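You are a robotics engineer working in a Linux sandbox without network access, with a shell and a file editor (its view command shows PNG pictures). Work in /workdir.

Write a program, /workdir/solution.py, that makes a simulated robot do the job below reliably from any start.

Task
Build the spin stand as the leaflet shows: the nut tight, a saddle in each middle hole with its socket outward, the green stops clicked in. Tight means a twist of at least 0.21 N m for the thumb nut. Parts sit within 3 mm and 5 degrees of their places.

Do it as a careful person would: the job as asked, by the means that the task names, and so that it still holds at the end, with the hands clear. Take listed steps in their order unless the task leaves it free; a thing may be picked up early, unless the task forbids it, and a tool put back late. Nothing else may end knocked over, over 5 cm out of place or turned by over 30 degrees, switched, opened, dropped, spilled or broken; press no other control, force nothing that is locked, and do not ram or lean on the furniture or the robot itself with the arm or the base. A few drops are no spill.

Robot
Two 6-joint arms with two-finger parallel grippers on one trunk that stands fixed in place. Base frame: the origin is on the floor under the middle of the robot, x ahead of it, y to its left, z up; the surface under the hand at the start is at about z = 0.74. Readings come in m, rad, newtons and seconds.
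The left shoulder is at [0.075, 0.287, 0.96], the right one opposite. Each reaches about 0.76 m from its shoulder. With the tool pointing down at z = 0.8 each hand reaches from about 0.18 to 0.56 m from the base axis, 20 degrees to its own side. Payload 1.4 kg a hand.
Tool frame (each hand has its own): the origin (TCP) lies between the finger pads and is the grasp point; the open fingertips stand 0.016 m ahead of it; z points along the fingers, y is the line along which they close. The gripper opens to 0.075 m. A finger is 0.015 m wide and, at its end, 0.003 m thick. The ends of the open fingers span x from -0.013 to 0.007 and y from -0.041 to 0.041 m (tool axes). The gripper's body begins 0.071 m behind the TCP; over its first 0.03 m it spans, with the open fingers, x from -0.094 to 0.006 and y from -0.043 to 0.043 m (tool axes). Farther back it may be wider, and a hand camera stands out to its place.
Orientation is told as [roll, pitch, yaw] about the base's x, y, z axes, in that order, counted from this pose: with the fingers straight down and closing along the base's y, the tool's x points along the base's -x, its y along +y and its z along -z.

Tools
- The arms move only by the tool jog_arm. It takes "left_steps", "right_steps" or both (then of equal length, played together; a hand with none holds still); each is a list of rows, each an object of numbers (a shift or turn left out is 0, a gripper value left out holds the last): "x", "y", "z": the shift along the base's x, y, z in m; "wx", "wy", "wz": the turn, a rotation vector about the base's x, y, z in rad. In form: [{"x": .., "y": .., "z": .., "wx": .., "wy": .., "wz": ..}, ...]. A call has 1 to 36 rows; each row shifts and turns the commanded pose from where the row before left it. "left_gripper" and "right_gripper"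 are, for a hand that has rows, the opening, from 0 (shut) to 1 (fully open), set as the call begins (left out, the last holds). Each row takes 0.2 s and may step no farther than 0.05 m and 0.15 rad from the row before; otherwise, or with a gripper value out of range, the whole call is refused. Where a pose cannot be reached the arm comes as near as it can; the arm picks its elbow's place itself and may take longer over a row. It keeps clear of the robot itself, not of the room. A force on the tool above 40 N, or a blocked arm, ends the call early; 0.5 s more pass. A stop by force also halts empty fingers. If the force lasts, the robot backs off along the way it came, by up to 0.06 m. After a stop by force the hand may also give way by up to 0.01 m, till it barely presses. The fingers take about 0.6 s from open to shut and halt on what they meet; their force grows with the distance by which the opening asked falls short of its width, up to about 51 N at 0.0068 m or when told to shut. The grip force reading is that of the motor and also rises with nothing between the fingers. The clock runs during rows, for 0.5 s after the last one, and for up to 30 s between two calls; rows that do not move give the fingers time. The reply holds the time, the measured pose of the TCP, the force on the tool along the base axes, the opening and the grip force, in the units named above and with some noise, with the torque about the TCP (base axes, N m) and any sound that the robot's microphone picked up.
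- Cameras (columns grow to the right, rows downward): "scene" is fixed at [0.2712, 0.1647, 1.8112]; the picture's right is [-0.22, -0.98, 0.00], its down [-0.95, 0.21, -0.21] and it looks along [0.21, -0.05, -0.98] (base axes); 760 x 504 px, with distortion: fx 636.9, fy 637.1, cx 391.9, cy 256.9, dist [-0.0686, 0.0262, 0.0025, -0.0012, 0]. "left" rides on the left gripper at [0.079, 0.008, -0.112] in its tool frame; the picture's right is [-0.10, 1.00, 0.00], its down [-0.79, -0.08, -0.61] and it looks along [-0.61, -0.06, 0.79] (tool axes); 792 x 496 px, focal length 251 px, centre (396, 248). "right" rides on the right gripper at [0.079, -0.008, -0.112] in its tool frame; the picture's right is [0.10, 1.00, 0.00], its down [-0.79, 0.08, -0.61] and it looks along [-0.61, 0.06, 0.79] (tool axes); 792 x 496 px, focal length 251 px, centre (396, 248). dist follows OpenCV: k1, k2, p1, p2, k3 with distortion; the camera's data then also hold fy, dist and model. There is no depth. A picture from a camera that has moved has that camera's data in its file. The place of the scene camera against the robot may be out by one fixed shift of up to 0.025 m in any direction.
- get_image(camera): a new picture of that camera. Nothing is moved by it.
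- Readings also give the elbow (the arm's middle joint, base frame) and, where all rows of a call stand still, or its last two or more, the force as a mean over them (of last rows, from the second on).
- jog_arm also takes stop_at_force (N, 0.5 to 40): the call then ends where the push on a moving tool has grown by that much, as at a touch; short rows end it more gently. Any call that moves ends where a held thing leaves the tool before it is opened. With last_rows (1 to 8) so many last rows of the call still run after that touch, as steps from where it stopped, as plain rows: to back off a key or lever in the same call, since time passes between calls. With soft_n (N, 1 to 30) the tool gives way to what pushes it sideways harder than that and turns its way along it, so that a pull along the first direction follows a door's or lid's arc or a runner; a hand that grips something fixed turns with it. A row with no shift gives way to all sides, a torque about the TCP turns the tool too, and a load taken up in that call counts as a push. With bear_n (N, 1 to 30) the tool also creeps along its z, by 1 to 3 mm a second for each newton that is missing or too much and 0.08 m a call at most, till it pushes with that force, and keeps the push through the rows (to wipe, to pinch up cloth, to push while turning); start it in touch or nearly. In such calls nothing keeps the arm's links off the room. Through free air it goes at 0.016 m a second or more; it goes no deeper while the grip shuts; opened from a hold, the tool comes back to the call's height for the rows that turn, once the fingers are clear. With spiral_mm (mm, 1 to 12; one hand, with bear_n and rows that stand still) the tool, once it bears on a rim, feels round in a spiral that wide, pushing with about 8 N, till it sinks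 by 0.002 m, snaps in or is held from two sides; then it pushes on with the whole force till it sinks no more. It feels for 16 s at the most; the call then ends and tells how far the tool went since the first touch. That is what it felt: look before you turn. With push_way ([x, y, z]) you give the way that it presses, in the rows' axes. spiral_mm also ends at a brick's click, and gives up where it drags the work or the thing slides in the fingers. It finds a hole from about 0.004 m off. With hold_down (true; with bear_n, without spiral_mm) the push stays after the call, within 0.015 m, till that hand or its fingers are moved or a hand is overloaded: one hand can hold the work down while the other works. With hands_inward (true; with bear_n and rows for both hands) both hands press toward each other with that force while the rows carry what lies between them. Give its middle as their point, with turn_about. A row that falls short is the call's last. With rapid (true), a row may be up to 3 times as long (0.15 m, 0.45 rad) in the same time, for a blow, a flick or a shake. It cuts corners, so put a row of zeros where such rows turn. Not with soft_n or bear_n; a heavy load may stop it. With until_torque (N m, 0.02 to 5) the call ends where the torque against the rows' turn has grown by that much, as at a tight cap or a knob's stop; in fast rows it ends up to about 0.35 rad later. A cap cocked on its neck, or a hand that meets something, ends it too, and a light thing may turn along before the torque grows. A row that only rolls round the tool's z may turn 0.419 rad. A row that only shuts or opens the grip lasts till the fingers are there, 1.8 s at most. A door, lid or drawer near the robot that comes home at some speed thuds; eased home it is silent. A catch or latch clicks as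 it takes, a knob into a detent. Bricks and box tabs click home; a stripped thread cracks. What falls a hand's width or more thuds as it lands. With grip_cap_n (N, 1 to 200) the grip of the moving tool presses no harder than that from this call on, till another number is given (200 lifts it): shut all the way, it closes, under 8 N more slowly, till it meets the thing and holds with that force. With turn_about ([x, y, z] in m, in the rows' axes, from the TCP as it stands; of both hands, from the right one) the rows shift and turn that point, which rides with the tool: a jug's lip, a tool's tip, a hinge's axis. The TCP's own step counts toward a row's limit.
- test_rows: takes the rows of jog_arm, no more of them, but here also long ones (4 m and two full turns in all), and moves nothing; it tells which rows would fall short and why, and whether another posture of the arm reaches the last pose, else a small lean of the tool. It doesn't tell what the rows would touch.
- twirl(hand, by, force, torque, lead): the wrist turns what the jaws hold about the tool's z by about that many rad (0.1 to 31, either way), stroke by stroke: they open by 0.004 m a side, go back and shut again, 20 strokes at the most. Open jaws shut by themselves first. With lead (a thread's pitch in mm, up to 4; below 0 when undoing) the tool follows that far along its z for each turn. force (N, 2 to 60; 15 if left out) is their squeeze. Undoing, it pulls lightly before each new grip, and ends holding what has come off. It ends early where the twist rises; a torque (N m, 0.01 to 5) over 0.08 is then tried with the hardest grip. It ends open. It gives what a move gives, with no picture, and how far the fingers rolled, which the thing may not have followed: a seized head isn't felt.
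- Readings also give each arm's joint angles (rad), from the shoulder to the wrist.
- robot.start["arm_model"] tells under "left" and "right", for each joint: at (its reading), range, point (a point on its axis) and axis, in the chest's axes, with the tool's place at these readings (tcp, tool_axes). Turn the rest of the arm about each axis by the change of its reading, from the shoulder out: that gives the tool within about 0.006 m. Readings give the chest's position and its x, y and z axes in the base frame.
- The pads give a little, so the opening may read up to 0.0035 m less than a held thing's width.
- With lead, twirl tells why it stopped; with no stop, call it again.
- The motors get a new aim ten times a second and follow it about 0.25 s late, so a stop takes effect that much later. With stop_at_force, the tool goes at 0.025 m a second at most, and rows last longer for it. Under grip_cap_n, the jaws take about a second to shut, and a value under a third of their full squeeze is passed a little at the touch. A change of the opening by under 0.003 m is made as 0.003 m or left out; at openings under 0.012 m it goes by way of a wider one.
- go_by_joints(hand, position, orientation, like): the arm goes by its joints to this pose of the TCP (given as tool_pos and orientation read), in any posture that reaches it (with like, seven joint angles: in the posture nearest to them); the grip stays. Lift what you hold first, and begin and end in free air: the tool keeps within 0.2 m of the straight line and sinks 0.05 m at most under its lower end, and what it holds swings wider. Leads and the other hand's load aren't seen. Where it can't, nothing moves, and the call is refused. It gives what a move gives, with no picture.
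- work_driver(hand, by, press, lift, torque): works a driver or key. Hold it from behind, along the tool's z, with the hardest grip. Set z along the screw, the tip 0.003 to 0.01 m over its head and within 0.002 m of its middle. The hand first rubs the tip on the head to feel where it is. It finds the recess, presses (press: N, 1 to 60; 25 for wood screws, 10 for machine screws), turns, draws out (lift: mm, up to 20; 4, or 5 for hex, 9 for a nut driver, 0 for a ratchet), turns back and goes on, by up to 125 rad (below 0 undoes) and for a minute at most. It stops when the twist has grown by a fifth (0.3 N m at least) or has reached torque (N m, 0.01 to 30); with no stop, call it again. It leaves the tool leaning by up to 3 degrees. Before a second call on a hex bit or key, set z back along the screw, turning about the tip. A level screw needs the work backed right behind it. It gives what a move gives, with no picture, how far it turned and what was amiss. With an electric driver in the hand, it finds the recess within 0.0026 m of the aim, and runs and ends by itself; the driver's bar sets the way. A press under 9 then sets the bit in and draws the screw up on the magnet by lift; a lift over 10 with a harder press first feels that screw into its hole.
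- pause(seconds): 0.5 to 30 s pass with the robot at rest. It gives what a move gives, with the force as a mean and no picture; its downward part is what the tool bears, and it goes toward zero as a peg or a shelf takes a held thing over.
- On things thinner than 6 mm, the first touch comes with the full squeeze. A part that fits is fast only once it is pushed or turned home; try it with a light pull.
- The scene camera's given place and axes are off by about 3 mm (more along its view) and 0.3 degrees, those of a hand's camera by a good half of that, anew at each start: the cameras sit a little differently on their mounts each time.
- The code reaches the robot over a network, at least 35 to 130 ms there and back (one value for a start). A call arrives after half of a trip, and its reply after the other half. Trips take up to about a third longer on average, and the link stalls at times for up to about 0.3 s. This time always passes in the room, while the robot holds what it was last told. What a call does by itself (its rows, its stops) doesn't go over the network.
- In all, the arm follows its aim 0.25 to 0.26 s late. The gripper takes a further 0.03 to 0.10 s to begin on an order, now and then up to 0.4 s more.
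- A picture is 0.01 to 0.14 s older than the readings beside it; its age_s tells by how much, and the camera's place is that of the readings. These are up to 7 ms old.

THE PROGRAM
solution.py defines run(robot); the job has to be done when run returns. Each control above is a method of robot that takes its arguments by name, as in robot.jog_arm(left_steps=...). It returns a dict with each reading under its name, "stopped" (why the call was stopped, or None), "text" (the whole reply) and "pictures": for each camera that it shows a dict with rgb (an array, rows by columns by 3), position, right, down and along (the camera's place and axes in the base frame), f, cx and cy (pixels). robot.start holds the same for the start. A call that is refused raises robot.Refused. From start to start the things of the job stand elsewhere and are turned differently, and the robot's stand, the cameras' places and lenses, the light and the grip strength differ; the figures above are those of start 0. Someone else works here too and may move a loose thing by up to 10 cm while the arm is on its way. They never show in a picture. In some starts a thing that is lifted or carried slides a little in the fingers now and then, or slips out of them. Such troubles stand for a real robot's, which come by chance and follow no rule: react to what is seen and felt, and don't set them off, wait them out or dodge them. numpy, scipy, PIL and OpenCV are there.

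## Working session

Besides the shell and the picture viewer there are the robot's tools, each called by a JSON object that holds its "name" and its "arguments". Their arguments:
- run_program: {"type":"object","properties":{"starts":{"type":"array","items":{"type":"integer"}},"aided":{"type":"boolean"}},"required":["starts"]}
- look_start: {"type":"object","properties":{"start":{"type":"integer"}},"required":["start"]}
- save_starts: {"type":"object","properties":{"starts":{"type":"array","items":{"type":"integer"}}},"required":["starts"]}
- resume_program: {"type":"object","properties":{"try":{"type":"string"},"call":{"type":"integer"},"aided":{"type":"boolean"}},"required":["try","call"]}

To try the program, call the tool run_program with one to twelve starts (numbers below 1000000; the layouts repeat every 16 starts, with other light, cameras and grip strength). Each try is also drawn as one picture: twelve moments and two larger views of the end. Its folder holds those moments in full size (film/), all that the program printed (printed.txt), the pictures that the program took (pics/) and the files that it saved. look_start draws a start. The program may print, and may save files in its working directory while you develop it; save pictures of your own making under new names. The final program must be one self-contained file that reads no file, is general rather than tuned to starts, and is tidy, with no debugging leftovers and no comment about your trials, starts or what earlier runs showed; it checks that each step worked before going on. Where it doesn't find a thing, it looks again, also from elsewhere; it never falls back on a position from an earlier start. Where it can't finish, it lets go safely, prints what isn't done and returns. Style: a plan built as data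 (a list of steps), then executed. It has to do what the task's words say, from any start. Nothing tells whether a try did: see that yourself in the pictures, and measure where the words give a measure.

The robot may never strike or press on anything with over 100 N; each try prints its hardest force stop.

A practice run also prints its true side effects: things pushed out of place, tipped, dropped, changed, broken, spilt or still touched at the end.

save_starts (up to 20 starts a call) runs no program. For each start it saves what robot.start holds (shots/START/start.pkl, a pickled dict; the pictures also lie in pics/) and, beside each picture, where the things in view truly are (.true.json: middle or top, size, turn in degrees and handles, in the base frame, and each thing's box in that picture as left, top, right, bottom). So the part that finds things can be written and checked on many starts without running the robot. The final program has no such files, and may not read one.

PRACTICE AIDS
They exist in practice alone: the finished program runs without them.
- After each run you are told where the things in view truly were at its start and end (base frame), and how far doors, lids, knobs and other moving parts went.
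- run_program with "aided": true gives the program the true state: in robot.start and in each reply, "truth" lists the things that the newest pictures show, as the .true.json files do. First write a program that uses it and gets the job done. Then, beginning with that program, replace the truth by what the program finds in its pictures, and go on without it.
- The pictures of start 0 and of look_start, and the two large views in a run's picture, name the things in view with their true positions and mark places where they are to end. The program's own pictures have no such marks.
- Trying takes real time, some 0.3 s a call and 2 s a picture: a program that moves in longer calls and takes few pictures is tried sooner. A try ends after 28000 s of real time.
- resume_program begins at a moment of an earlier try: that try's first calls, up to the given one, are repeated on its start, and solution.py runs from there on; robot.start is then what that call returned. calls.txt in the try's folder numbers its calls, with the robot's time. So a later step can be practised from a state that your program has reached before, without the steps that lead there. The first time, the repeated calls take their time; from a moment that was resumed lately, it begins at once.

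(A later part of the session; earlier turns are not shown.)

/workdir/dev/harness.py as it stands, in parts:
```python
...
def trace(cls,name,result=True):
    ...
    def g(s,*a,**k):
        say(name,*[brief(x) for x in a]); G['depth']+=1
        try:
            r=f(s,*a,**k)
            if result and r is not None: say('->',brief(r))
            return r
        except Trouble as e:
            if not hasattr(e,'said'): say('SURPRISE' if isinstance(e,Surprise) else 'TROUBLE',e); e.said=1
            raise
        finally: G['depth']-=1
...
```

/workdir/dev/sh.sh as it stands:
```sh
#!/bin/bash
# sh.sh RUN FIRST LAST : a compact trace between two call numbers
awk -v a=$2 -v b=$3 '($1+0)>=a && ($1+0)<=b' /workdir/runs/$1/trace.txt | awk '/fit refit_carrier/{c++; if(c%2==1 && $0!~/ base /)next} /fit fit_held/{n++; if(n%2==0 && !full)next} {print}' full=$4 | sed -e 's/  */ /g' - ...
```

{"name": "run_program", "arguments": {"starts": [51,52,56,58,59,63,53,55,61,62]}}

```text
start 51: the program ran to its end; ended at 1290 s after 687 calls; force stops 0; side effects: none; picture: runs/030_start51/film.png
truly, at the start (base frame, m): bearing ring middle [0.483, -0.065, 0.76], turned -90.0 degrees; ball cage middle [0.553, -0.065, 0.761], turned -90.0 degrees; bearing ring middle [0.483, -0.135, 0.76], turned -90.0 degrees; red hub middle [0.555, 0.433, 0.778], turned 168.0 degrees; silver arm middle [0.625, 0.256, 0.757], turned 93.0 degrees; black arm middle [0.501, -0.264, 0.745], turned -11.0 degrees; clamp disc middle [0.553, -0.135, 0.76], turned -90.0 degrees; yellow saddle middle [0.454, 0.244, 0.749], turned 66.0 degrees; yellow saddle middle [0.379, 0.29, 0.749], turned 35.0 degrees; yellow saddle middle [0.404, 0.181, 0.749], turned -179.0 degrees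; yellow saddle middle [0.402, 0.395, 0.749], turned 9.0 degrees; thumb nut middle [0.445, -0.143, 0.746], turned 33.0 degrees; green stop peg middle [0.413, -0.08, 0.748], turned 164.0 degrees; green stop peg middle [0.302, 0.06, 0.748], turned 70.0 degrees; green stop peg middle [0.349, -0.187, 0.748], turned 96.0 degrees; green stop peg middle [0.286, -0.056, 0.748], turned 61.0 degrees
truly, at the end (base frame, m): bearing ring middle [0.459, 0.06, 0.772], turned -90.0 degrees; ball cage middle [0.459, 0.06, 0.777], turned -81.0 degrees; bearing ring middle [0.458, 0.06, 0.782], turned 74.0 degrees; red hub middle [0.458, 0.06, 0.822], turned -158.0 degrees; silver arm middle [0.459, 0.06, 0.839], turned 23.0 degrees; black arm middle [0.458, 0.059, 0.839], turned 114.0 degrees; clamp disc middle [0.459, 0.06, 0.846], turned -25.0 degrees; yellow saddle middle [0.367, 0.02, 0.844], turned -157.0 degrees; yellow saddle middle [0.419, 0.15, 0.844], turned 114.0 degrees; yellow saddle middle [0.55, 0.1, 0.844], turned 24.0 degrees; yellow saddle middle [0.499, -0.032, 0.844], turned -66.0 degrees; thumb nut middle [0.458, 0.06, 0.854], turned 126.0 degrees; green stop peg middle [0.413, 0.162, 0.861], turned 170.0 degrees; green stop peg middle [0.355, 0.015, 0.861], turned -160.0 degrees; green stop peg middle [0.562, 0.106, 0.861], turned 52.0 degrees; green stop peg middle [0.505, -0.044, 0.861], turned -46.0 degrees
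The spin stand is built.

start 52: the program ran to its end; ended at 405 s after 251 calls; force stops 0; side effects: cs arm1 is still touched; picture: runs/030_start52/film.png
truly, at the start (base frame, m): bearing ring middle [0.483, -0.015, 0.76], turned -90.0 degrees; ball cage middle [0.553, -0.015, 0.761], turned -90.0 degrees; bearing ring middle [0.483, -0.085, 0.76], turned -90.0 degrees; red hub middle [0.479, 0.251, 0.778], turned -94.0 degrees; silver arm middle [0.628, 0.278, 0.757], turned -90.0 degrees; black arm middle [0.628, -0.058, 0.757], turned -90.0 degrees; clamp disc middle [0.553, -0.085, 0.76], turned -90.0 degrees; yellow saddle middle [0.315, 0.223, 0.749], turned -30.0 degrees; yellow saddle middle [0.418, 0.369, 0.749], turned -106.0 degrees; yellow saddle middle [0.541, 0.329, 0.749], turned 167.0 degrees; yellow saddle middle [0.556, 0.416, 0.749], turned -176.0 degrees; thumb nut middle [0.353, -0.075, 0.746], turned 98.0 degrees; green stop peg middle [0.293, 0.11, 0.748], turned -46.0 degrees; green stop peg middle [0.42, -0.044, 0.748], turned 171.0 degrees; green stop peg middle [0.412, -0.222, 0.748], turned -94.0 degrees; green stop peg middle [0.549, -0.258, 0.748], turned 88.0 degrees
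truly, at the end (base frame, m): red hub middle [0.458, 0.11, 0.822], turned 59.0 degrees; silver arm middle [0.458, 0.109, 0.839], turned -121.0 degrees; black arm middle [0.625, -0.056, 0.77], turned -91.0 degrees; clamp disc middle [0.553, -0.085, 0.76], turned -90.0 degrees; yellow saddle middle [0.418, 0.369, 0.749], turned -106.0 degrees; yellow saddle middle [0.541, 0.329, 0.749], turned 167.0 degrees; yellow saddle middle [0.556, 0.416, 0.749], turned -176.0 degrees; thumb nut middle [0.353, -0.075, 0.746], turned 98.0 degrees; green stop peg middle [0.293, 0.11, 0.748], turned -46.0 degrees; green stop peg middle [0.325, -0.238, 0.748], turned -171.0 degrees; green stop peg middle [0.412, -0.222, 0.748], turned -94.0 degrees; green stop peg middle [0.549, -0.258, 0.748], turned 88.0 degrees; round foot middle [0.458, 0.11, 0.782], turned -90.0 degrees; spin stand leaflet middle [0.77, 0.225, 0.873], turned -95.0 degrees
Trouble with the black arm: no free way for the left hand
Trouble with freeing the hands: no free way for the left hand
Trouble with freeing the hands: no free way for the left hand
Trouble with freeing the hands: no free way for the left hand
Trouble with freeing the hands: no free way for the left hand
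Trouble with freeing the hands: no free way for the left hand
Trouble with freeing the hands: no free way for the left hand
Trouble with freeing the hands: no free way for the left hand
Not done: the black arm, the clamp disc, the thumb nut, tightening the thumb nut, the saddles, the green stops, the last look

start 56: the program ran to its end; ended at 1426 s after 767 calls; force stops 0; side effects: none; picture: runs/030_start56/film.png
truly, at the start (base frame, m): bearing ring middle [0.483, -0.115, 0.76], turned -90.0 degrees; ball cage middle [0.553, -0.115, 0.761], turned -90.0 degrees; bearing ring middle [0.483, -0.185, 0.76], turned -90.0 degrees; red hub middle [0.551, 0.369, 0.778], turned -14.0 degrees; silver arm middle [0.628, 0.178, 0.757], turned -90.0 degrees; black arm middle [0.628, -0.158, 0.757], turned -90.0 degrees; clamp disc middle [0.553, -0.185, 0.76], turned -90.0 degrees; yellow saddle middle [0.333, 0.105, 0.749], turned -65.0 degrees; yellow saddle middle [0.367, 0.317, 0.749], turned 49.0 degrees; yellow saddle middle [0.568, 0.155, 0.749], turned -151.0 degrees; yellow saddle middle [0.474, 0.203, 0.749], turned 1.0 degrees; thumb nut middle [0.313, -0.168, 0.746], turned 19.0 degrees; green stop peg middle [0.691, -0.16, 0.748], turned -173.0 degrees; green stop peg middle [0.332, -0.277, 0.748], turned -96.0 degrees; green stop peg middle [0.704, -0.243, 0.748], turned -90.0 degrees; green stop peg middle [0.358, -0.386, 0.748], turned -50.0 degrees
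truly, at the end (base frame, m): red hub middle [0.458, 0.01, 0.822], turned -46.0 degrees; silver arm middle [0.459, 0.01, 0.839], turned 45.0 degrees; black arm middle [0.459, 0.009, 0.839], turned -45.0 degrees; clamp disc middle [0.458, 0.01, 0.846], turned -106.0 degrees; yellow saddle middle [0.53, -0.06, 0.844], turned -45.0 degrees; yellow saddle middle [0.388, 0.08, 0.844], turned 135.0 degrees; yellow saddle middle [0.53, 0.082, 0.844], turned 45.0 degrees; yellow saddle middle [0.389, -0.06, 0.844], turned -136.0 degrees; thumb nut middle [0.458, 0.01, 0.854], turned 100.0 degrees; green stop peg middle [0.379, -0.069, 0.861], turned -49.0 degrees; green stop peg middle [0.539, 0.091, 0.861], turned -96.0 degrees; green stop peg middle [0.539, -0.069, 0.861], turned 27.0 degrees; green stop peg middle [0.378, 0.089, 0.861], turned 100.0 degrees
Trouble with the black arm: the right arm fell short: stopped in row 11 (right hand): the held thing left the tool; the commanded pose is now the measured one
The spin stand is built.

start 58: the program ran to its end; ended at 1893 s after 977 calls; force stops 1, the hardest at 40 N; side effects: cs arm0 is still touched; picture: runs/030_start58/film.png
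truly, at the start (base frame, m): bearing ring middle [0.483, -0.065, 0.76], turned -90.0 degrees; ball cage middle [0.553, -0.065, 0.761], turned -90.0 degrees; bearing ring middle [0.483, -0.135, 0.76], turned -90.0 degrees; red hub middle [0.318, 0.208, 0.778], turned -134.0 degrees; silver arm middle [0.659, 0.262, 0.753], turned -80.0 degrees; black arm middle [0.622, -0.248, 0.756], turned 85.0 degrees; clamp disc middle [0.553, -0.135, 0.76], turned -90.0 degrees; yellow saddle middle [0.508, 0.213, 0.749], turned -135.0 degrees; yellow saddle middle [0.421, 0.235, 0.749], turned 113.0 degrees; yellow saddle middle [0.555, 0.312, 0.749], turned 7.0 degrees; yellow saddle middle [0.557, 0.453, 0.749], turned 62.0 degrees; thumb nut middle [0.421, -0.061, 0.746], turned -175.0 degrees; green stop peg middle [0.403, -0.117, 0.748], turned -13.0 degrees; green stop peg middle [0.344, -0.213, 0.748], turned -60.0 degrees; green stop peg middle [0.422, -0.303, 0.748], turned -27.0 degrees; green stop peg middle [0.354, -0.084, 0.748], turned 36.0 degrees
truly, at the end (base frame, m): bearing ring middle [0.458, 0.06, 0.772], turned 136.0 degrees; ball cage middle [0.458, 0.06, 0.777], turned -61.0 degrees; bearing ring middle [0.458, 0.06, 0.782], turned -91.0 degrees; red hub middle [0.459, 0.06, 0.822], turned -86.0 degrees; silver arm middle [0.458, 0.059, 0.838], turned 96.0 degrees; black arm middle [0.458, 0.06, 0.844], turned -174.0 degrees; clamp disc middle [0.458, 0.06, 0.846], turned -86.0 degrees; yellow saddle middle [0.508, 0.213, 0.749], turned -135.0 degrees; yellow saddle middle [0.421, 0.235, 0.749], turned 113.0 degrees; yellow saddle middle [0.555, 0.312, 0.749], turned 7.0 degrees; yellow saddle middle [0.557, 0.453, 0.749], turned 62.0 degrees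; thumb nut middle [0.459, 0.06, 0.858], turned 93.0 degrees; green stop peg middle [0.403, -0.117, 0.748], turned -13.0 degrees; green stop peg middle [0.344, -0.213, 0.748], turned -60.0 degrees; green stop peg middle [0.422, -0.303, 0.748], turned -27.0 degrees; green stop peg middle [0.354, -0.084, 0.748], turned 36.0 degrees
Trouble with the ball cage: the right arm fell short: stopped in row 7 (right hand): the held thing left the tool; the commanded pose is now the measured one
Trouble with the black arm: the right arm fell short: stopped in row 15 (right hand): the held thing left the tool; the commanded pose is now the measured one
Trouble with the black arm: the black arm doesn't go into its place
Trouble with the black arm: the right arm fell short: stopped in row 5 (right hand): the held thing left the tool; the commanded pose is now the measured one
Trouble with tightening the thumb nut: the left arm fell short: stopped in row 1 (left hand): the force on the tool passed its limit at 40 N (the readings are from after the stop); the commanded pose is now the measured one
Trouble with tightening the thumb nut: the thumb nut doesn't sit right
Trouble with tightening the thumb nut: the thumb nut doesn't sit right
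Trouble with tightening the thumb nut: the left arm fell short: out of reach
Trouble with tightening the thumb nut: the thumb nut doesn't sit right
Trouble with tightening the thumb nut: the thumb nut doesn't sit right
Trouble with tightening the thumb nut: the thumb nut doesn't sit right
stop at trouble the thumb nut doesn't sit right

start 59: the program ran to its end; ended at 2114 s after 1138 calls; force stops 0; side effects: none; picture: runs/030_start59/film.png
truly, at the start (base frame, m): bearing ring middle [0.483, -0.165, 0.76], turned -90.0 degrees; ball cage middle [0.553, -0.165, 0.761], turned -90.0 degrees; bearing ring middle [0.483, -0.235, 0.76], turned -90.0 degrees; red hub middle [0.432, 0.327, 0.778], turned 113.0 degrees; silver arm middle [0.622, 0.156, 0.757], turned 95.0 degrees; black arm middle [0.628, -0.208, 0.757], turned -90.0 degrees; clamp disc middle [0.553, -0.235, 0.76], turned -90.0 degrees; yellow saddle middle [0.33, 0.071, 0.749], turned -88.0 degrees; yellow saddle middle [0.438, 0.232, 0.749], turned -50.0 degrees; yellow saddle middle [0.484, 0.108, 0.749], turned 61.0 degrees; yellow saddle middle [0.518, 0.242, 0.749], turned 13.0 degrees; thumb nut middle [0.423, 0.097, 0.746], turned -69.0 degrees; green stop peg middle [0.395, -0.221, 0.748], turned -10.0 degrees; green stop peg middle [0.399, -0.149, 0.748], turned -77.0 degrees; green stop peg middle [0.569, -0.095, 0.748], turned 105.0 degrees; green stop peg middle [0.485, -0.409, 0.748], turned 57.0 degrees
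truly, at the end (base frame, m): bearing ring middle [0.457, -0.044, 0.782], turned 104.0 degrees; ball cage middle [0.457, -0.045, 0.777], turned 64.0 degrees; bearing ring middle [0.457, -0.045, 0.772], turned 135.0 degrees; red hub middle [0.457, -0.044, 0.822], turned 71.0 degrees; silver arm middle [0.457, -0.045, 0.839], turned -107.0 degrees; black arm middle [0.457, -0.045, 0.839], turned -19.0 degrees; clamp disc middle [0.456, -0.045, 0.846], turned 112.0 degrees; yellow saddle middle [0.362, -0.011, 0.844], turned 160.0 degrees; yellow saddle middle [0.486, 0.051, 0.844], turned 74.0 degrees; yellow saddle middle [0.427, -0.14, 0.844], turned -107.0 degrees; yellow saddle middle [0.551, -0.077, 0.844], turned -19.0 degrees; thumb nut middle [0.457, -0.044, 0.854], turned -111.0 degrees; green stop peg middle [0.563, -0.081, 0.861], turned 139.0 degrees; green stop peg middle [0.35, -0.006, 0.861], turned 165.0 degrees; green stop peg middle [0.424, -0.153, 0.861], turned -48.0 degrees; green stop peg middle [0.49, 0.064, 0.861], turned -138.0 degrees
Trouble with the green stops: the saddle is not where it was
Trouble with the saddles: the fingers missed the saddle
Trouble with the saddles: the fingers missed the saddle
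Trouble with the saddles: the fingers missed the saddle
Trouble with the saddles: the right arm fell short: stopped in row 9 (right hand): the held thing left the tool; the commanded pose is now the measured one
Trouble with the green stops: the saddle is not where it was
Trouble with the green stops: a finger came down on something at the green stop
The spin stand is built.

start 63: the program ran to its end; ended at 1564 s after 832 calls; force stops 0; side effects: none; picture: runs/030_start63/film.png
truly, at the start (base frame, m): bearing ring middle [0.483, -0.065, 0.76], turned -90.0 degrees; ball cage middle [0.553, -0.065, 0.761], turned -90.0 degrees; bearing ring middle [0.483, -0.135, 0.76], turned -90.0 degrees; red hub middle [0.453, 0.43, 0.778], turned -19.0 degrees; silver arm middle [0.628, 0.228, 0.757], turned -90.0 degrees; black arm middle [0.628, -0.108, 0.757], turned -90.0 degrees; clamp disc middle [0.553, -0.135, 0.76], turned -90.0 degrees; yellow saddle middle [0.34, 0.211, 0.749], turned -71.0 degrees; yellow saddle middle [0.338, 0.326, 0.749], turned -32.0 degrees; yellow saddle middle [0.53, 0.196, 0.749], turned 22.0 degrees; yellow saddle middle [0.539, 0.295, 0.749], turned 64.0 degrees; thumb nut middle [0.299, 0.035, 0.746], turned -72.0 degrees; green stop peg middle [0.299, -0.178, 0.748], turned -132.0 degrees; green stop peg middle [0.478, -0.254, 0.748], turned -44.0 degrees; green stop peg middle [0.689, -0.146, 0.748], turned 43.0 degrees; green stop peg middle [0.432, -0.086, 0.748], turned -103.0 degrees
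truly, at the end (base frame, m): red hub middle [0.458, 0.06, 0.822], turned -165.0 degrees; silver arm middle [0.458, 0.059, 0.839], turned 107.0 degrees; black arm middle [0.458, 0.06, 0.839], turned 16.0 degrees; clamp disc middle [0.458, 0.059, 0.846], turned -68.0 degrees; yellow saddle middle [0.362, 0.032, 0.844], turned -164.0 degrees; yellow saddle middle [0.43, 0.155, 0.844], turned 107.0 degrees; yellow saddle middle [0.554, 0.088, 0.844], turned 16.0 degrees; yellow saddle middle [0.487, -0.036, 0.844], turned -73.0 degrees; thumb nut middle [0.458, 0.06, 0.854], turned -137.0 degrees; green stop peg middle [0.566, 0.091, 0.861], turned 38.0 degrees; green stop peg middle [0.35, 0.029, 0.861], turned -160.0 degrees; green stop peg middle [0.491, -0.048, 0.861], turned -68.0 degrees; green stop peg middle [0.426, 0.167, 0.861], turned -130.0 degrees
Trouble with the black arm: the right arm fell short: stopped in row 6 (right hand): the held thing left the tool; the commanded pose is now the measured one
Trouble with the black arm: the black arm is not where it was
Trouble with the saddles: the saddle can't be set down as it is held
The spin stand is built.

start 53: the program ran to its end; ended at 1586 s after 850 calls; force stops 0; side effects: none; picture: runs/030_start53/film.png
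truly, at the start (base frame, m): bearing ring middle [0.533, -0.015, 0.76], turned -90.0 degrees; ball cage middle [0.601, -0.013, 0.761], turned -86.0 degrees; bearing ring middle [0.533, -0.085, 0.76], turned -90.0 degrees; red hub middle [0.382, 0.311, 0.778], turned -5.0 degrees; silver arm middle [0.678, 0.278, 0.757], turned -90.0 degrees; black arm middle [0.711, -0.069, 0.745], turned -91.0 degrees; clamp disc middle [0.603, -0.085, 0.76], turned -90.0 degrees; yellow saddle middle [0.481, 0.238, 0.749], turned -9.0 degrees; yellow saddle middle [0.575, 0.374, 0.749], turned 24.0 degrees; yellow saddle middle [0.593, 0.225, 0.749], turned 153.0 degrees; yellow saddle middle [0.534, 0.467, 0.749], turned -106.0 degrees; thumb nut middle [0.378, -0.019, 0.746], turned 64.0 degrees; green stop peg middle [0.444, -0.04, 0.748], turned 127.0 degrees; green stop peg middle [0.43, -0.244, 0.748], turned 61.0 degrees; green stop peg middle [0.554, -0.215, 0.748], turned 151.0 degrees; green stop peg middle [0.395, -0.077, 0.748], turned -6.0 degrees
truly, at the end (base frame, m): red hub middle [0.508, 0.109, 0.822], turned -4.0 degrees; silver arm middle [0.508, 0.11, 0.839], turned 176.0 degrees; black arm middle [0.508, 0.11, 0.839], turned 87.0 degrees; clamp disc middle [0.509, 0.11, 0.846], turned -120.0 degrees; yellow saddle middle [0.504, 0.01, 0.844], turned -93.0 degrees; yellow saddle middle [0.513, 0.21, 0.844], turned 86.0 degrees; yellow saddle middle [0.409, 0.117, 0.844], turned 176.0 degrees; yellow saddle middle [0.607, 0.103, 0.844], turned -4.0 degrees; thumb nut middle [0.508, 0.109, 0.854], turned 148.0 degrees; green stop peg middle [0.396, 0.118, 0.861], turned -79.0 degrees; green stop peg middle [0.62, 0.102, 0.861], turned 15.0 degrees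; green stop peg middle [0.514, 0.222, 0.861], turned 123.0 degrees; green stop peg middle [0.503, -0.003, 0.861], turned -53.0 degrees
Trouble with the black arm: the black arm is not where it was
The spin stand is built.

start 55: the program ran to its end; ended at 1929 s after 1003 calls; force stops 0; side effects: none; picture: runs/030_start55/film.png
truly, at the start (base frame, m): bearing ring middle [0.483, -0.065, 0.76], turned -90.0 degrees; ball cage middle [0.553, -0.065, 0.761], turned -90.0 degrees; bearing ring middle [0.483, -0.135, 0.76], turned -90.0 degrees; red hub middle [0.371, 0.29, 0.778], turned 175.0 degrees; silver arm middle [0.671, 0.259, 0.745], turned 95.0 degrees; black arm middle [0.628, -0.108, 0.757], turned -90.0 degrees; clamp disc middle [0.553, -0.135, 0.76], turned -90.0 degrees; yellow saddle middle [0.328, -0.046, 0.749], turned 91.0 degrees; yellow saddle middle [0.472, 0.313, 0.749], turned 172.0 degrees; yellow saddle middle [0.513, 0.251, 0.749], turned 163.0 degrees; yellow saddle middle [0.395, 0.433, 0.749], turned 22.0 degrees; thumb nut middle [0.405, -0.06, 0.746], turned 92.0 degrees; green stop peg middle [0.523, -0.256, 0.748], turned 156.0 degrees; green stop peg middle [0.381, -0.256, 0.748], turned -180.0 degrees; green stop peg middle [0.387, -0.145, 0.748], turned 29.0 degrees; green stop peg middle [0.581, 0.052, 0.748], turned -96.0 degrees
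truly, at the end (base frame, m): red hub middle [0.458, 0.06, 0.822], turned 9.0 degrees; silver arm middle [0.458, 0.061, 0.839], turned -81.0 degrees; black arm middle [0.459, 0.06, 0.839], turned -169.0 degrees; clamp disc middle [0.459, 0.06, 0.846], turned -152.0 degrees; yellow saddle middle [0.557, 0.079, 0.844], turned 11.0 degrees; yellow saddle middle [0.475, -0.037, 0.844], turned -81.0 degrees; thumb nut middle [0.458, 0.06, 0.854], turned -119.0 degrees; green stop peg middle [0.477, -0.05, 0.861], turned -126.0 degrees; green stop peg middle [0.569, 0.082, 0.861], turned -35.0 degrees
Trouble with the upper bearing ring: no bearing ring in sight
Trouble with the red hub: the red hub is not where it was
Trouble with the silver arm: the silver arm lies out of reach
Trouble with the silver arm: the silver arm is not where it was
Trouble with the silver arm: the silver arm lies out of reach
Trouble with the green stops: a finger came down on something at the green stop
The spin stand is built.

start 61: the program ran to its end; ended at 1965 s after 1064 calls; force stops 0; side effects: none; picture: runs/030_start61/film.png
truly, at the start (base frame, m): bearing ring middle [0.483, 0.035, 0.76], turned -90.0 degrees; ball cage middle [0.553, 0.035, 0.761], turned -90.0 degrees; bearing ring middle [0.483, -0.035, 0.76], turned -90.0 degrees; red hub middle [0.313, 0.225, 0.778], turned 133.0 degrees; silver arm middle [0.68, 0.268, 0.745], turned -88.0 degrees; black arm middle [0.628, -0.008, 0.757], turned -90.0 degrees; clamp disc middle [0.553, -0.035, 0.76], turned -90.0 degrees; yellow saddle middle [0.41, 0.356, 0.749], turned -75.0 degrees; yellow saddle middle [0.35, 0.436, 0.749], turned 106.0 degrees; yellow saddle middle [0.579, 0.236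, 0.749], turned 176.0 degrees; yellow saddle middle [0.525, 0.523, 0.749], turned -3.0 degrees; thumb nut middle [0.295, 0.071, 0.746], turned 97.0 degrees; green stop peg middle [0.344, 0.045, 0.748], turned -43.0 degrees; green stop peg middle [0.564, 0.087, 0.748], turned -179.0 degrees; green stop peg middle [0.687, 0.007, 0.748], turned 113.0 degrees; green stop peg middle [0.408, -0.175, 0.748], turned 134.0 degrees
truly, at the end (base frame, m): red hub middle [0.458, 0.16, 0.822], turned 77.0 degrees; silver arm middle [0.458, 0.159, 0.839], turned 167.0 degrees; black arm middle [0.458, 0.159, 0.839], turned 78.0 degrees; clamp disc middle [0.458, 0.159, 0.846], turned -71.0 degrees; yellow saddle middle [0.362, 0.182, 0.844], turned 166.0 degrees; yellow saddle middle [0.438, 0.061, 0.844], turned -102.0 degrees; yellow saddle middle [0.478, 0.256, 0.844], turned 79.0 degrees; yellow saddle middle [0.556, 0.136, 0.844], turned -12.0 degrees; thumb nut middle [0.458, 0.16, 0.854], turned 84.0 degrees; green stop peg middle [0.349, 0.185, 0.861], turned 89.0 degrees; green stop peg middle [0.436, 0.049, 0.861], turned -19.0 degrees; green stop peg middle [0.687, 0.007, 0.748], turned 113.0 degrees; green stop peg middle [0.48, 0.269, 0.861], turned -102.0 degrees
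Trouble with the green stops: the green stop can't be set down as it is held
Trouble with the green stops: the green stop doesn't sit right
Trouble with the green stops: no way to bring the green stop to its place
Trouble with the green stops: no way to bring the green stop to its place
Trouble with the green stops: no way to bring the green stop to its place
Trouble with the green stops: no way to bring the green stop to its place
Trouble with the green stops: no way to bring the green stop to its place
Trouble with the green stops: no way to bring the green stop to its place
Trouble with the green stops: no way to bring the green stop to its place
Trouble with the green stops: no way to bring the green stop to its place
Not done: the green stops, the last look

start 62: the program ran to its end; ended at 1729 s after 922 calls; force stops 0; side effects: none; picture: runs/030_start62/film.png
truly, at the start (base frame, m): bearing ring middle [0.483, -0.065, 0.76], turned -90.0 degrees; ball cage middle [0.55, -0.064, 0.761], turned -92.0 degrees; bearing ring middle [0.483, -0.135, 0.76], turned -90.0 degrees; red hub middle [0.548, 0.21, 0.778], turned -145.0 degrees; silver arm middle [0.537, 0.44, 0.745], turned 5.0 degrees; black arm middle [0.615, -0.148, 0.757], turned -86.0 degrees; clamp disc middle [0.553, -0.135, 0.76], turned -90.0 degrees; yellow saddle middle [0.307, 0.22, 0.749], turned 117.0 degrees; yellow saddle middle [0.339, 0.355, 0.749], turned 167.0 degrees; yellow saddle middle [0.58, 0.065, 0.749], turned -22.0 degrees; yellow saddle middle [0.479, 0.341, 0.749], turned -128.0 degrees; thumb nut middle [0.303, -0.109, 0.746], turned 70.0 degrees; green stop peg middle [0.468, -0.303, 0.748], turned -136.0 degrees; green stop peg middle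 [0.532, -0.241, 0.748], turned -93.0 degrees; green stop peg middle [0.665, -0.225, 0.748], turned 127.0 degrees; green stop peg middle [0.352, -0.278, 0.748], turned -144.0 degrees
truly, at the end (base frame, m): bearing ring middle [0.458, 0.06, 0.782], turned -60.0 degrees; ball cage middle [0.458, 0.06, 0.777], turned -67.0 degrees; bearing ring middle [0.458, 0.059, 0.772], turned -165.0 degrees; red hub middle [0.458, 0.06, 0.822], turned -170.0 degrees; silver arm middle [0.459, 0.06, 0.839], turned 11.0 degrees; black arm middle [0.458, 0.059, 0.839], turned -78.0 degrees; clamp disc middle [0.458, 0.059, 0.846], turned -70.0 degrees; yellow saddle middle [0.557, 0.079, 0.844], turned 11.0 degrees; yellow saddle middle [0.438, 0.156, 0.844], turned 103.0 degrees; yellow saddle middle [0.479, -0.039, 0.844], turned -79.0 degrees; yellow saddle middle [0.361, 0.041, 0.844], turned -169.0 degrees; thumb nut middle [0.458, 0.06, 0.854], turned 98.0 degrees; green stop peg middle [0.348, 0.039, 0.861], turned -124.0 degrees; green stop peg middle [0.569, 0.081, 0.861], turned 58.0 degrees; green stop peg middle [0.482, -0.051, 0.861], turned -90.0 degrees; green stop peg middle [0.435, 0.169, 0.861], turned -172.0 degrees
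Trouble with the silver arm: the silver arm is not where it was
Trouble with the black arm: the black arm doesn't sit right
The spin stand is built.
```

```bash
cd /workdir; for r in runs/030_*; do echo -n "${r#runs/030_start} cpu $(grep -o 'cpu [0-9]*' $r/trace.txt | tail -1): "; grep -E "TROUBLE|SURPRISE|ERROR" $r/trace.txt | sed 's/  */ /g; s/TROUBLE/T/; s/SURPRISE/s/; s/ the / /g' | cut -c1-56 | uniq | tr '\n' '|'; echo; done
```

```text
51 cpu cpu 85:  243 s black arm has missed its place| 309 s thumb nut has missed its place|
52 cpu cpu 65:  243 T no free way for left hand| 244 T no free way for left hand| 245 T no free way for left hand| 246 T no free way for left hand| 247 T no free way for left hand| 248 T no free way for left hand| 249 T no free way for left hand| 250 T no free way for left hand| 251 T no free way for left hand|
53 cpu cpu 127:  181 s silver arm lies otherwise| 249 T black arm is not where it was| 354 s black arm has missed its place|
55 cpu cpu 266:  94 T no bearing ring in sight| 151 T red hub is not where it was| 241 T silver arm lies out of reach| 294 T silver arm is not where it was| 340 T silver arm lies out of reach| 744 T a finger came down on something at green stop| 782 s green stop has slid in fingers|
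56 cpu cpu 104:  220 T right arm fell short: stopped in row 11 (right ha| 661 s green stop lies otherwise| 678 s green stop lies otherwise| 680 s green stop lies otherwise|
58 cpu cpu 272:  68 T right arm fell short: stopped in row 7 (right hand| 239 T right arm fell short: stopped in row 15 (right ha| 302 s black arm has missed its place| 317 s black arm has missed its place| 332 s black arm has missed its place| 351 s black arm has missed its place| 351 T black arm doesn't go into its place| 398 T right arm fell short: stopped in row 5 (right han| 583 T left arm fell short: stopped in row 1 (left hand)| 641 T thumb nut doesn't sit right| 698 T thumb nut doesn't sit right| 756 T left arm fell short: out of reach| 811 T thumb nut doesn't sit right| 866 T thumb nut doesn't sit right| 923 T thumb nut doesn't sit right| 977 T thumb nut doesn't sit right|
59 cpu cpu 215:  674 T saddle is not where it was| 722 T fingers missed saddle| 757 T fingers missed saddle| 792 T fingers missed saddle| 832 T right arm fell short: stopped in row 9 (right han| 872 s saddle has slid in fingers| 923 s green stop has missed its place| 941 s green stop has missed its place| 985 T saddle is not where it was|1044 T a finger came down on something at green stop|
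61 cpu cpu 244:  130 s ball cage has missed its place| 213 s silver arm lies otherwise| 397 s black arm has missed its place| 660 T green stop can't be set down as it is held| 767 s green stop has missed its place| 840 T green stop doesn't sit right| 894 T no way to bring green stop to its place| 920 T no way to bring green stop to its place| 945 T no way to bring green stop to its place| 968 T no way to bring green stop to its place| 991 T no way to bring green stop to its place|1016 T no way to bring green stop to its place|1039 T no way to bring green stop to its place|1064 T no way to bring green stop to its place|
62 cpu cpu 204:  173 s silver arm lies otherwise| 201 s silver arm lies otherwise| 218 T silver arm is not where it was| 329 T black arm doesn't sit right|
63 cpu cpu 134:  254 T right arm fell short: stopped in row 6 (right han| 284 T black arm is not where it was| 518 T saddle can't be set down as it is held|
```

View /workdir/runs/030_start55/film.png

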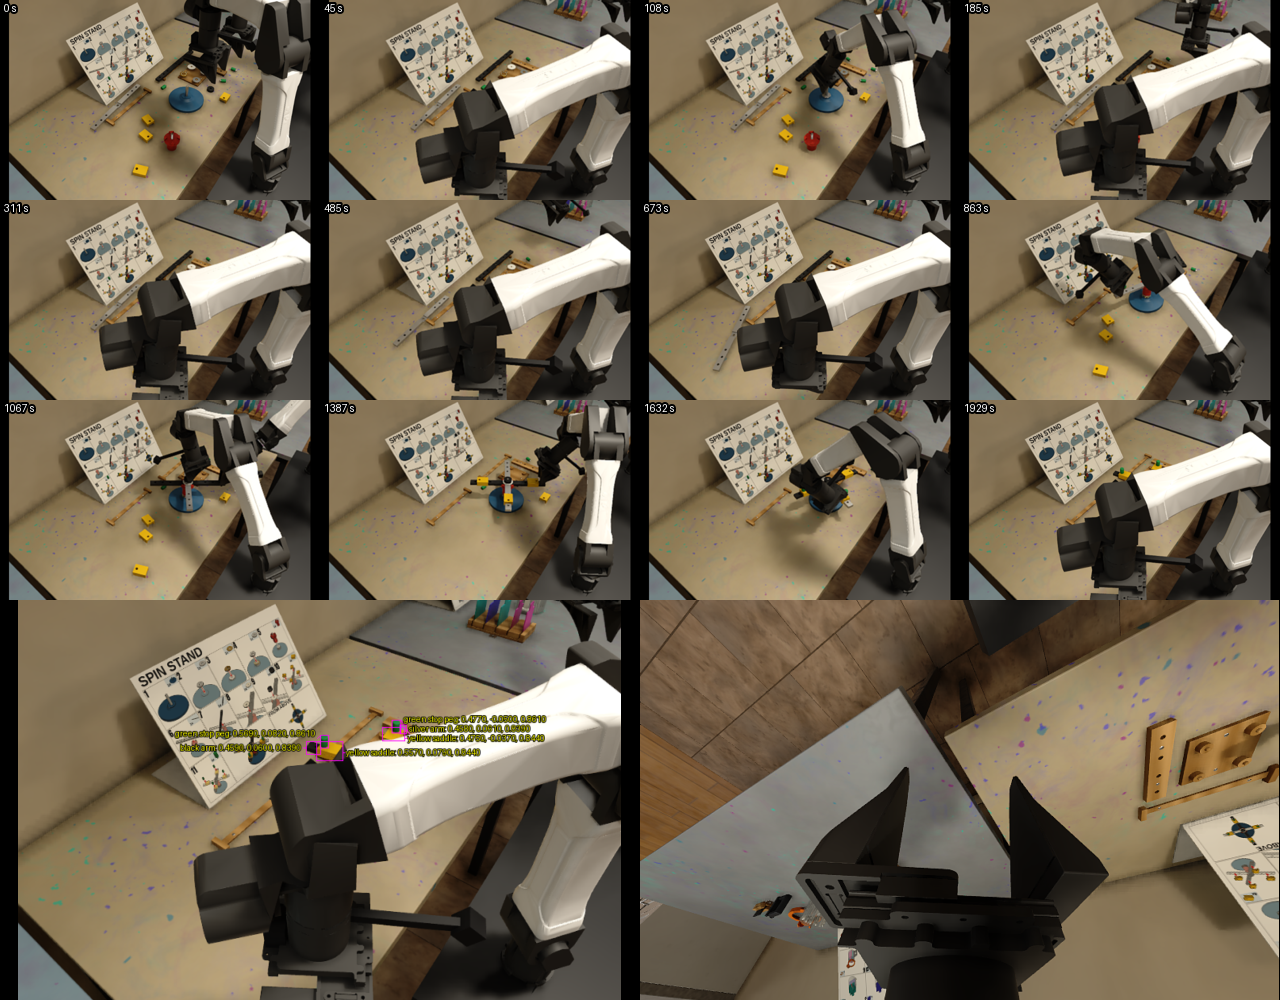

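```bash
cd /workdir && tail -40 runs/030_start55/trace.txt | grep "fit review" | sed 's/  */ /g' | awk 'NR%2==1' | cut -c1-100; dev/sh.sh 030_start52 228 245 | grep -v "sink" | cut -c1-150
```

```text
 228 lk 30/33 sd0.47 tool [470.4 120.5 142.5] y59 l-1 r-0
 228 C silver arm q0.86 n312 d[0.6 -0.2 0.0]mm [-0.0 0.0 -0.0]deg
 228 offset_of . silver arm@[460 105 94] .
 228 fit fit_mounted silver arm q0.87 n317 d[-0.1 -0.8 1.6]mm [-0.3 -0.0 -0.0]deg
 228 fit fit_mounted silver arm q0.86 n319 d[-0.2 -0.8 -5.1]mm [-0.3 0.1 -0.0]deg
 228 -> [-0.1 -0.8 1.6]mm [-0.3 -0.0 -0.0]deg
 228 === state m5 at call 228 cpu 43
 228 === step 8 the black arm
 228 mount black arm
 228 fetch black arm
 228 lay_aside [left black arm@[631 -62 13] [628.3 -37.1 28.4] y90 l-30 r-20 open36 turn0 c4.4]
 228 take [left black arm@[631 -62 13] [628.3 -37.1 28.4] y90 l-30 r-20 open36 turn0 c4.4]
 228 reach [left black arm@[631 -62 13] [628.3 -37.1 28.4] y90 l-30 r-20 open36 turn0 c4.4]
 228 go left [614.5 -37.2 66.0] y90 l-30 r-20 0.036
 229 travel.follow l rows2 trail[2.2 -1.9 -3.0] F[1.3 -0.4 -2.2] open29.4
 230 travel.follow l rows10 trail[-1.1 -0.6 0.6] F[1.8 -0.7 1.9] open36.4
 230 align left . [1.0 0.0 9.5] 2
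 231 lk 5/11 sd0.74 tool [612.4 -39.1 65.1] y89 l-30 r-21
 231 L black arm q0.65 n410 d[0.2 0.2 0.1]mm [-0.0 0.0 0.2]deg
 233 lk 0/10 sd1.14 tool [625.0 -38.0 51.1] y92 l-30 r-21
 233 L black arm q0.64 n393 d[-0.7 -0.6 0.1]mm [-0.0 0.0 -0.3]deg
 235 lk 5/11 sd0.77 tool [619.1 -36.1 40.1] y90 l-29 r-20
 235 L black arm q0.76 n411 d[0.5 0.5 0.1]mm [-0.0 -0.0 0.1]deg
 237 lk 5/12 sd0.76 tool [621.9 -37.4 46.6] y90 l-30 r-20
 237 L black arm q0.68 n416 d[-0.1 -0.5 0.0]mm [-0.0 -0.0 -0.0]deg
 237 -> [621.8 -37.4 45.9] y90 l-30 r-20
 238 glide l rows9 trail[2.5 -2.0 2.4] F[-11.0 4.9 1.8] open36.4
 239 glide l rows2 trail[2.4 -2.0 2.5] F[-10.9 4.2 1.6] open36.4
 240 take.set_opening l rows1 trail[2.9 -1.9 2.4] F[-10.8 4.3 2.0] open23.4
 240 find_grip left [14.9 2.9 -714.1] y-10 l31 r-18
 241 lk 5/9 sd0.74 tool [630.5 -41.2 28.4] y90 l-30 r-21
 241 H black arm q0.75 n278 d[3.3 0.7 0.1]mm [-0.0 0.0 -0.5]deg
 241 -> [10.8 3.2 -716.0] y-10 l31 r-19
 242 glide l rows4 trail[-1.6 0.1 -7.8] F[11.3 -4.5 -4.7] open23.4
 242 put_down left arr(61, 4, 4) arr(61,)
 243 lk 5/10 sd0.81 tool [624.7 -39.0 40.9] y89 l-29 r-20
 243 H black arm q0.77 n273 d[1.2 -1.0 0.4]mm [0.3 -0.2 0.5]deg
 243 go left [359.2 398.8 46.0] y-99 l-30 r-21 0.0234
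 243 TROUBLE no free way for the left hand
 243 === state t1 at call 243 cpu 46
 243 === step 0 freeing the hands
 243 free_hands
 243 put_down left arr(125, 4, 4) arr(125,)
 244 lk 5/10 sd0.79 tool [624.4 -38.8 40.7] y89 l-29 r-20
 244 H black arm q0.80 n273 d[0.9 0.1 1.1]mm [0.1 0.0 0.4]deg
 244 go left [359.2 398.8 46.0] y-99 l-30 r-21 0.0234
 244 TROUBLE no free way for the left hand
 244 === state t2 at call 244 cpu 49
 244 === step 0 freeing the hands
 244 free_hands
 244 put_down left arr(125, 4, 4) arr(125,)
 245 lk 5/10 sd0.77 tool [624.5 -38.8 40.8] y89 l-29 r-20
 245 H black arm q0.79 n270 d[0.6 0.0 1.7]mm [0.0 0.2 0.3]deg
 245 go left [359.2 398.8 46.0] y-99 l-30 r-21 0.0234
 245 TROUBLE no free way for the left hand
 245 === state t3 at call 245 cpu 52
 245 === step 0 freeing the hands
 245 free_hands
 245 put_down left arr(125, 4, 4) arr(125,)
```

```bash
cd /workdir && dev/sh.sh 030_start58 222 240 | grep -v "sink" | cut -c1-150; echo ....; dev/sh.sh 030_start56 207 221 | grep -v "sink" | cut -c1-150; echo ....; dev/sh.sh 030_start63 243 255 | grep -v "sink" | cut -c1-150
```

```text
 222 glide l rows5 trail[0.1 -0.7 1.7] F[0.0 0.0 1.4] open21.5
 223 lk 28/32 sd0.42 tool [444.0 44.1 119.3] y-130 l0 r0
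 223 H silver arm q0.87 n293 d[0.1 0.2 0.5]mm [0.3 -0.0 -0.0]deg
 223 C red hub q0.69 n264 d[0.0 -0.1 0.2]mm [0.0 -0.0 -0.1]deg
 223 -> True
 223 let_go left 0.007
 224 let_go.set_opening l rows1 trail[-0.3 0.1 1.2] F[2.6 -2.4 3.3] open29.5
 225 glide l rows5 trail[3.8 -1.9 -4.0] F[0.7 -0.4 -2.7] open29.5
 225 check_seated left silver arm@[458 61 94] 0.004 silver arm@[458 61 94]
 226 lk 28/32 sd0.45 tool [446.6 42.3 142.5] y-130 l0 r1
 226 C silver arm q0.82 n325 d[0.5 -0.1 -0.0]mm [0.1 -0.0 0.0]deg
 226 offset_of . silver arm@[458 61 94] .
 226 fit fit_mounted silver arm q0.81 n326 d[0.5 0.3 0.8]mm [0.5 0.2 -0.0]deg
 226 fit fit_mounted silver arm q0.84 n327 d[1.0 0.6 -4.9]mm [0.4 -0.2 -0.0]deg
 226 -> [0.5 0.3 0.8]mm [0.5 0.2 -0.0]deg
 226 === state m5 at call 226 cpu 58
 226 === step 8 the black arm
 226 mount black arm
 226 fetch black arm
 226 lay_aside [right black arm@[624 -246 10] [620.2 -267.0 26.5] y-95 l4 r15 open36 turn0 c4.2]
 226 take [right black arm@[624 -246 10] [620.2 -267.0 26.5] y-95 l4 r15 open36 turn0 c4.2]
 226 reach [right black arm@[624 -246 10] [620.2 -267.0 26.5] y-95 l4 r15 open36 turn0 c4.2]
 226 go right [599.5 -265.2 103.8] y-95 l4 r15 0.036
 227 travel.follow l rows24 trail[3.8 -1.6 -0.5] F[2.8 2.7 1.9] open29.5
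 228 travel.follow r rows15 trail[-3.5 2.9 0.1] F[-8.6 0.4 -0.2] open36.5
 228 align right . [1.0 0.0 9.5] 2
 229 lk 30/39 sd0.63 tool [596.9 -262.1 105.5] y-93 l4 r15
 229 L black arm q0.59 n384 d[0.0 -0.1 0.2]mm [-0.0 0.0 -0.1]deg
 231 lk 14/21 sd0.59 tool [614.5 -264.6 56.0] y-96 l4 r15
 231 L black arm q0.53 n415 d[-0.2 -0.6 0.1]mm [0.0 0.0 0.0]deg
 233 lk 13/21 sd0.55 tool [615.2 -267.1 56.4] y-95 l4 r15
 233 L black arm q0.55 n417 d[0.1 0.3 0.1]mm [-0.0 0.0 -0.0]deg
 233 -> [613.0 -267.0 53.0] y-95 l4 r15
 234 glide r rows9 trail[-1.8 -0.5 -0.6] F[-8.2 0.2 1.7] open36.5
 235 take.set_opening r rows1 trail[-0.4 -0.5 -1.1] F[-9.8 -0.2 1.7] open22.9
 235 find_grip right [22.0 -1.8 -725.1] y179 l9 r-15
 236 lk 7/14 sd0.64 tool [620.6 -268.3 26.1] y-95 l4 r15
 236 H black arm q0.57 n364 d[1.3 -0.1 0.1]mm [0.0 0.0 0.2]deg
 236 -> [22.8 -1.8 -725.8] y179 l8 r-15
 237 glide r rows4 trail[-1.5 -1.2 -8.7] F[-1.0 -0.1 -3.4] open22.9
 237 put_down right arr(75, 4, 4) arr(75,)
 238 lk 14/23 sd0.57 tool [619.1 -269.7 41.7] y-95 l4 r15
 238 H black arm q0.55 n366 d[0.7 0.6 0.6]mm [-0.3 0.1 0.3]deg
 238 go right [500.6 -422.3 47.1] y1 l8 r15 0.0229
 239 travel.follow r rows25 trail[0.0 0.0 0.0] F[1.5 -0.5 -0.5] open0.0 stopped=stopped in row 15 (right hand): the held thing left the tool; the comm
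 239 TROUBLE the right arm fell short: stopped in row 15 (right hand): the held thing left the tool; the commanded pose is now the measured one
 239 === state t2 at call 239 cpu 61
 239 === step 0 freeing the hands
 239 free_hands
 240 free_hands.set_opening r rows1 trail[-0.1 -0.0 -0.0] F[4.6 -0.9 -0.1] open6.0
....
 208 lk 8/13 sd0.67 tool [618.9 -132.9 49.6] y92 l18 r-20
 208 L black arm q0.68 n416 d[-0.2 -0.4 0.3]mm [0.0 -0.0 -0.1]deg
 210 lk 8/14 sd0.64 tool [619.3 -137.4 46.8] y90 l17 r-20
 210 L black arm q0.74 n441 d[-0.0 0.2 0.2]mm [-0.1 -0.0 0.1]deg
 212 lk 8/12 sd0.62 tool [616.8 -140.0 42.8] y90 l17 r-20
 212 L black arm q0.70 n452 d[0.1 -0.2 0.1]mm [-0.0 -0.0 -0.0]deg
 214 lk 8/14 sd0.61 tool [618.9 -139.2 44.8] y90 l17 r-20
 214 L black arm q0.68 n451 d[-0.1 0.0 -0.0]mm [-0.0 -0.0 -0.0]deg
 214 -> [619.4 -138.5 45.8] y90 l17 r-20
 215 glide r rows6 trail[-0.3 -0.4 -1.0] F[-9.1 -2.3 0.4] open36.4
 216 take.set_opening r rows1 trail[0.5 -0.4 -0.8] F[-10.1 -2.7 1.6] open23.0
 216 find_grip right [22.4 2.9 -728.3] y6 l-18 r-19
 217 lk 7/11 sd0.59 tool [625.0 -138.9 28.2] y90 l17 r-20
 217 H black arm q0.63 n413 d[0.4 -0.0 -0.0]mm [-0.0 -0.0 -0.0]deg
 217 -> [21.5 2.9 -729.5] y6 l-18 r-19
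 218 glide r rows4 trail[-1.5 -0.7 -8.9] F[0.6 0.4 -4.7] open23.0
 218 put_down right arr(163, 4, 4) arr(163,)
 219 lk 7/13 sd0.67 tool [622.8 -139.8 43.9] y90 l17 r-20
 219 H black arm q0.63 n435 d[3.2 -0.6 -2.9]mm [0.1 -7.0 0.3]deg
 219 go right [555.8 -411.3 46.0] y20 l17 r-20 0.023
 220 travel.follow r rows18 trail[0.0 0.0 0.0] F[2.5 0.1 -0.7] open0.0 stopped=stopped in row 11 (right hand): the held thing left the tool; the comma
 220 TROUBLE the right arm fell short: stopped in row 11 (right hand): the held thing left the tool; the commanded pose is now the measured one
 220 === state t1 at call 220 cpu 39
 220 === step 0 freeing the hands
 220 free_hands
 221 free_hands.set_opening r rows1 trail[-0.0 0.1 -0.0] F[0.8 0.0 -0.6] open6.0
....
 243 lk 32/41 sd0.46 tool [425.7 -341.7 92.5] y-40 l22 r0
 243 L black arm q0.72 n387 d[0.8 2.8 0.3]mm [-0.0 -0.0 -0.3]deg
 245 lk 28/34 sd0.34 tool [435.9 -342.8 34.1] y-40 l25 r0
 245 L black arm q0.82 n329 d[-0.2 -0.2 0.2]mm [0.1 0.1 0.0]deg
 247 lk 28/35 sd0.33 tool [434.2 -343.3 29.8] y-40 l24 r0
 247 L black arm q0.84 n336 d[-0.1 0.1 0.1]mm [0.0 0.0 0.0]deg
 249 lk 29/35 sd0.32 tool [432.9 -343.2 28.4] y-40 l24 r-0
 249 L black arm q0.83 n339 d[-0.1 0.0 0.1]mm [0.0 0.0 0.0]deg
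 249 -> [433.1 -342.7 28.4] y-40 l24 r-0
 250 glide r rows5 trail[-0.7 -0.8 -0.2] F[-4.0 0.2 7.6] open35.8
 251 take.set_opening r rows1 trail[0.3 -0.6 -0.4] F[-4.6 1.3 6.7] open21.6
 251 find_grip right [-13.8 0.0 -714.6] y180 l24 r0
 252 lk 26/30 sd0.32 tool [433.7 -343.3 17.9] y-40 l24 r-0
 252 H black arm q0.81 n321 d[0.2 -0.1 0.0]mm [0.0 0.0 -0.0]deg
 252 -> [-13.1 0.0 -715.2] y-180 l24 r0
 253 glide r rows4 trail[-0.0 -1.9 -5.6] F[0.7 -0.4 -5.9] open21.6
 253 -> right
 253 set_down right black arm silver arm@[463 59 94] [0.0 0.0 -740.0] y-90 l180 r0 0.0085 0
 253 go right [442.3 52.2 149.9] y19 l24 r-0 0.0216
 254 travel.follow r rows21 trail[0.0 0.0 0.0] F[0.2 0.4 0.7] open0.0 stopped=stopped in row 6 (right hand): the held thing left the tool; the command
 254 TROUBLE the right arm fell short: stopped in row 6 (right hand): the held thing left the tool; the commanded pose is now the measured one
 254 === state t1 at call 254 cpu 45
 254 === step 0 freeing the hands
 254 free_hands
 255 free_hands.set_opening r rows1 trail[-0.0 0.1 0.0] F[-0.1 0.1 -0.2] open6.0
```

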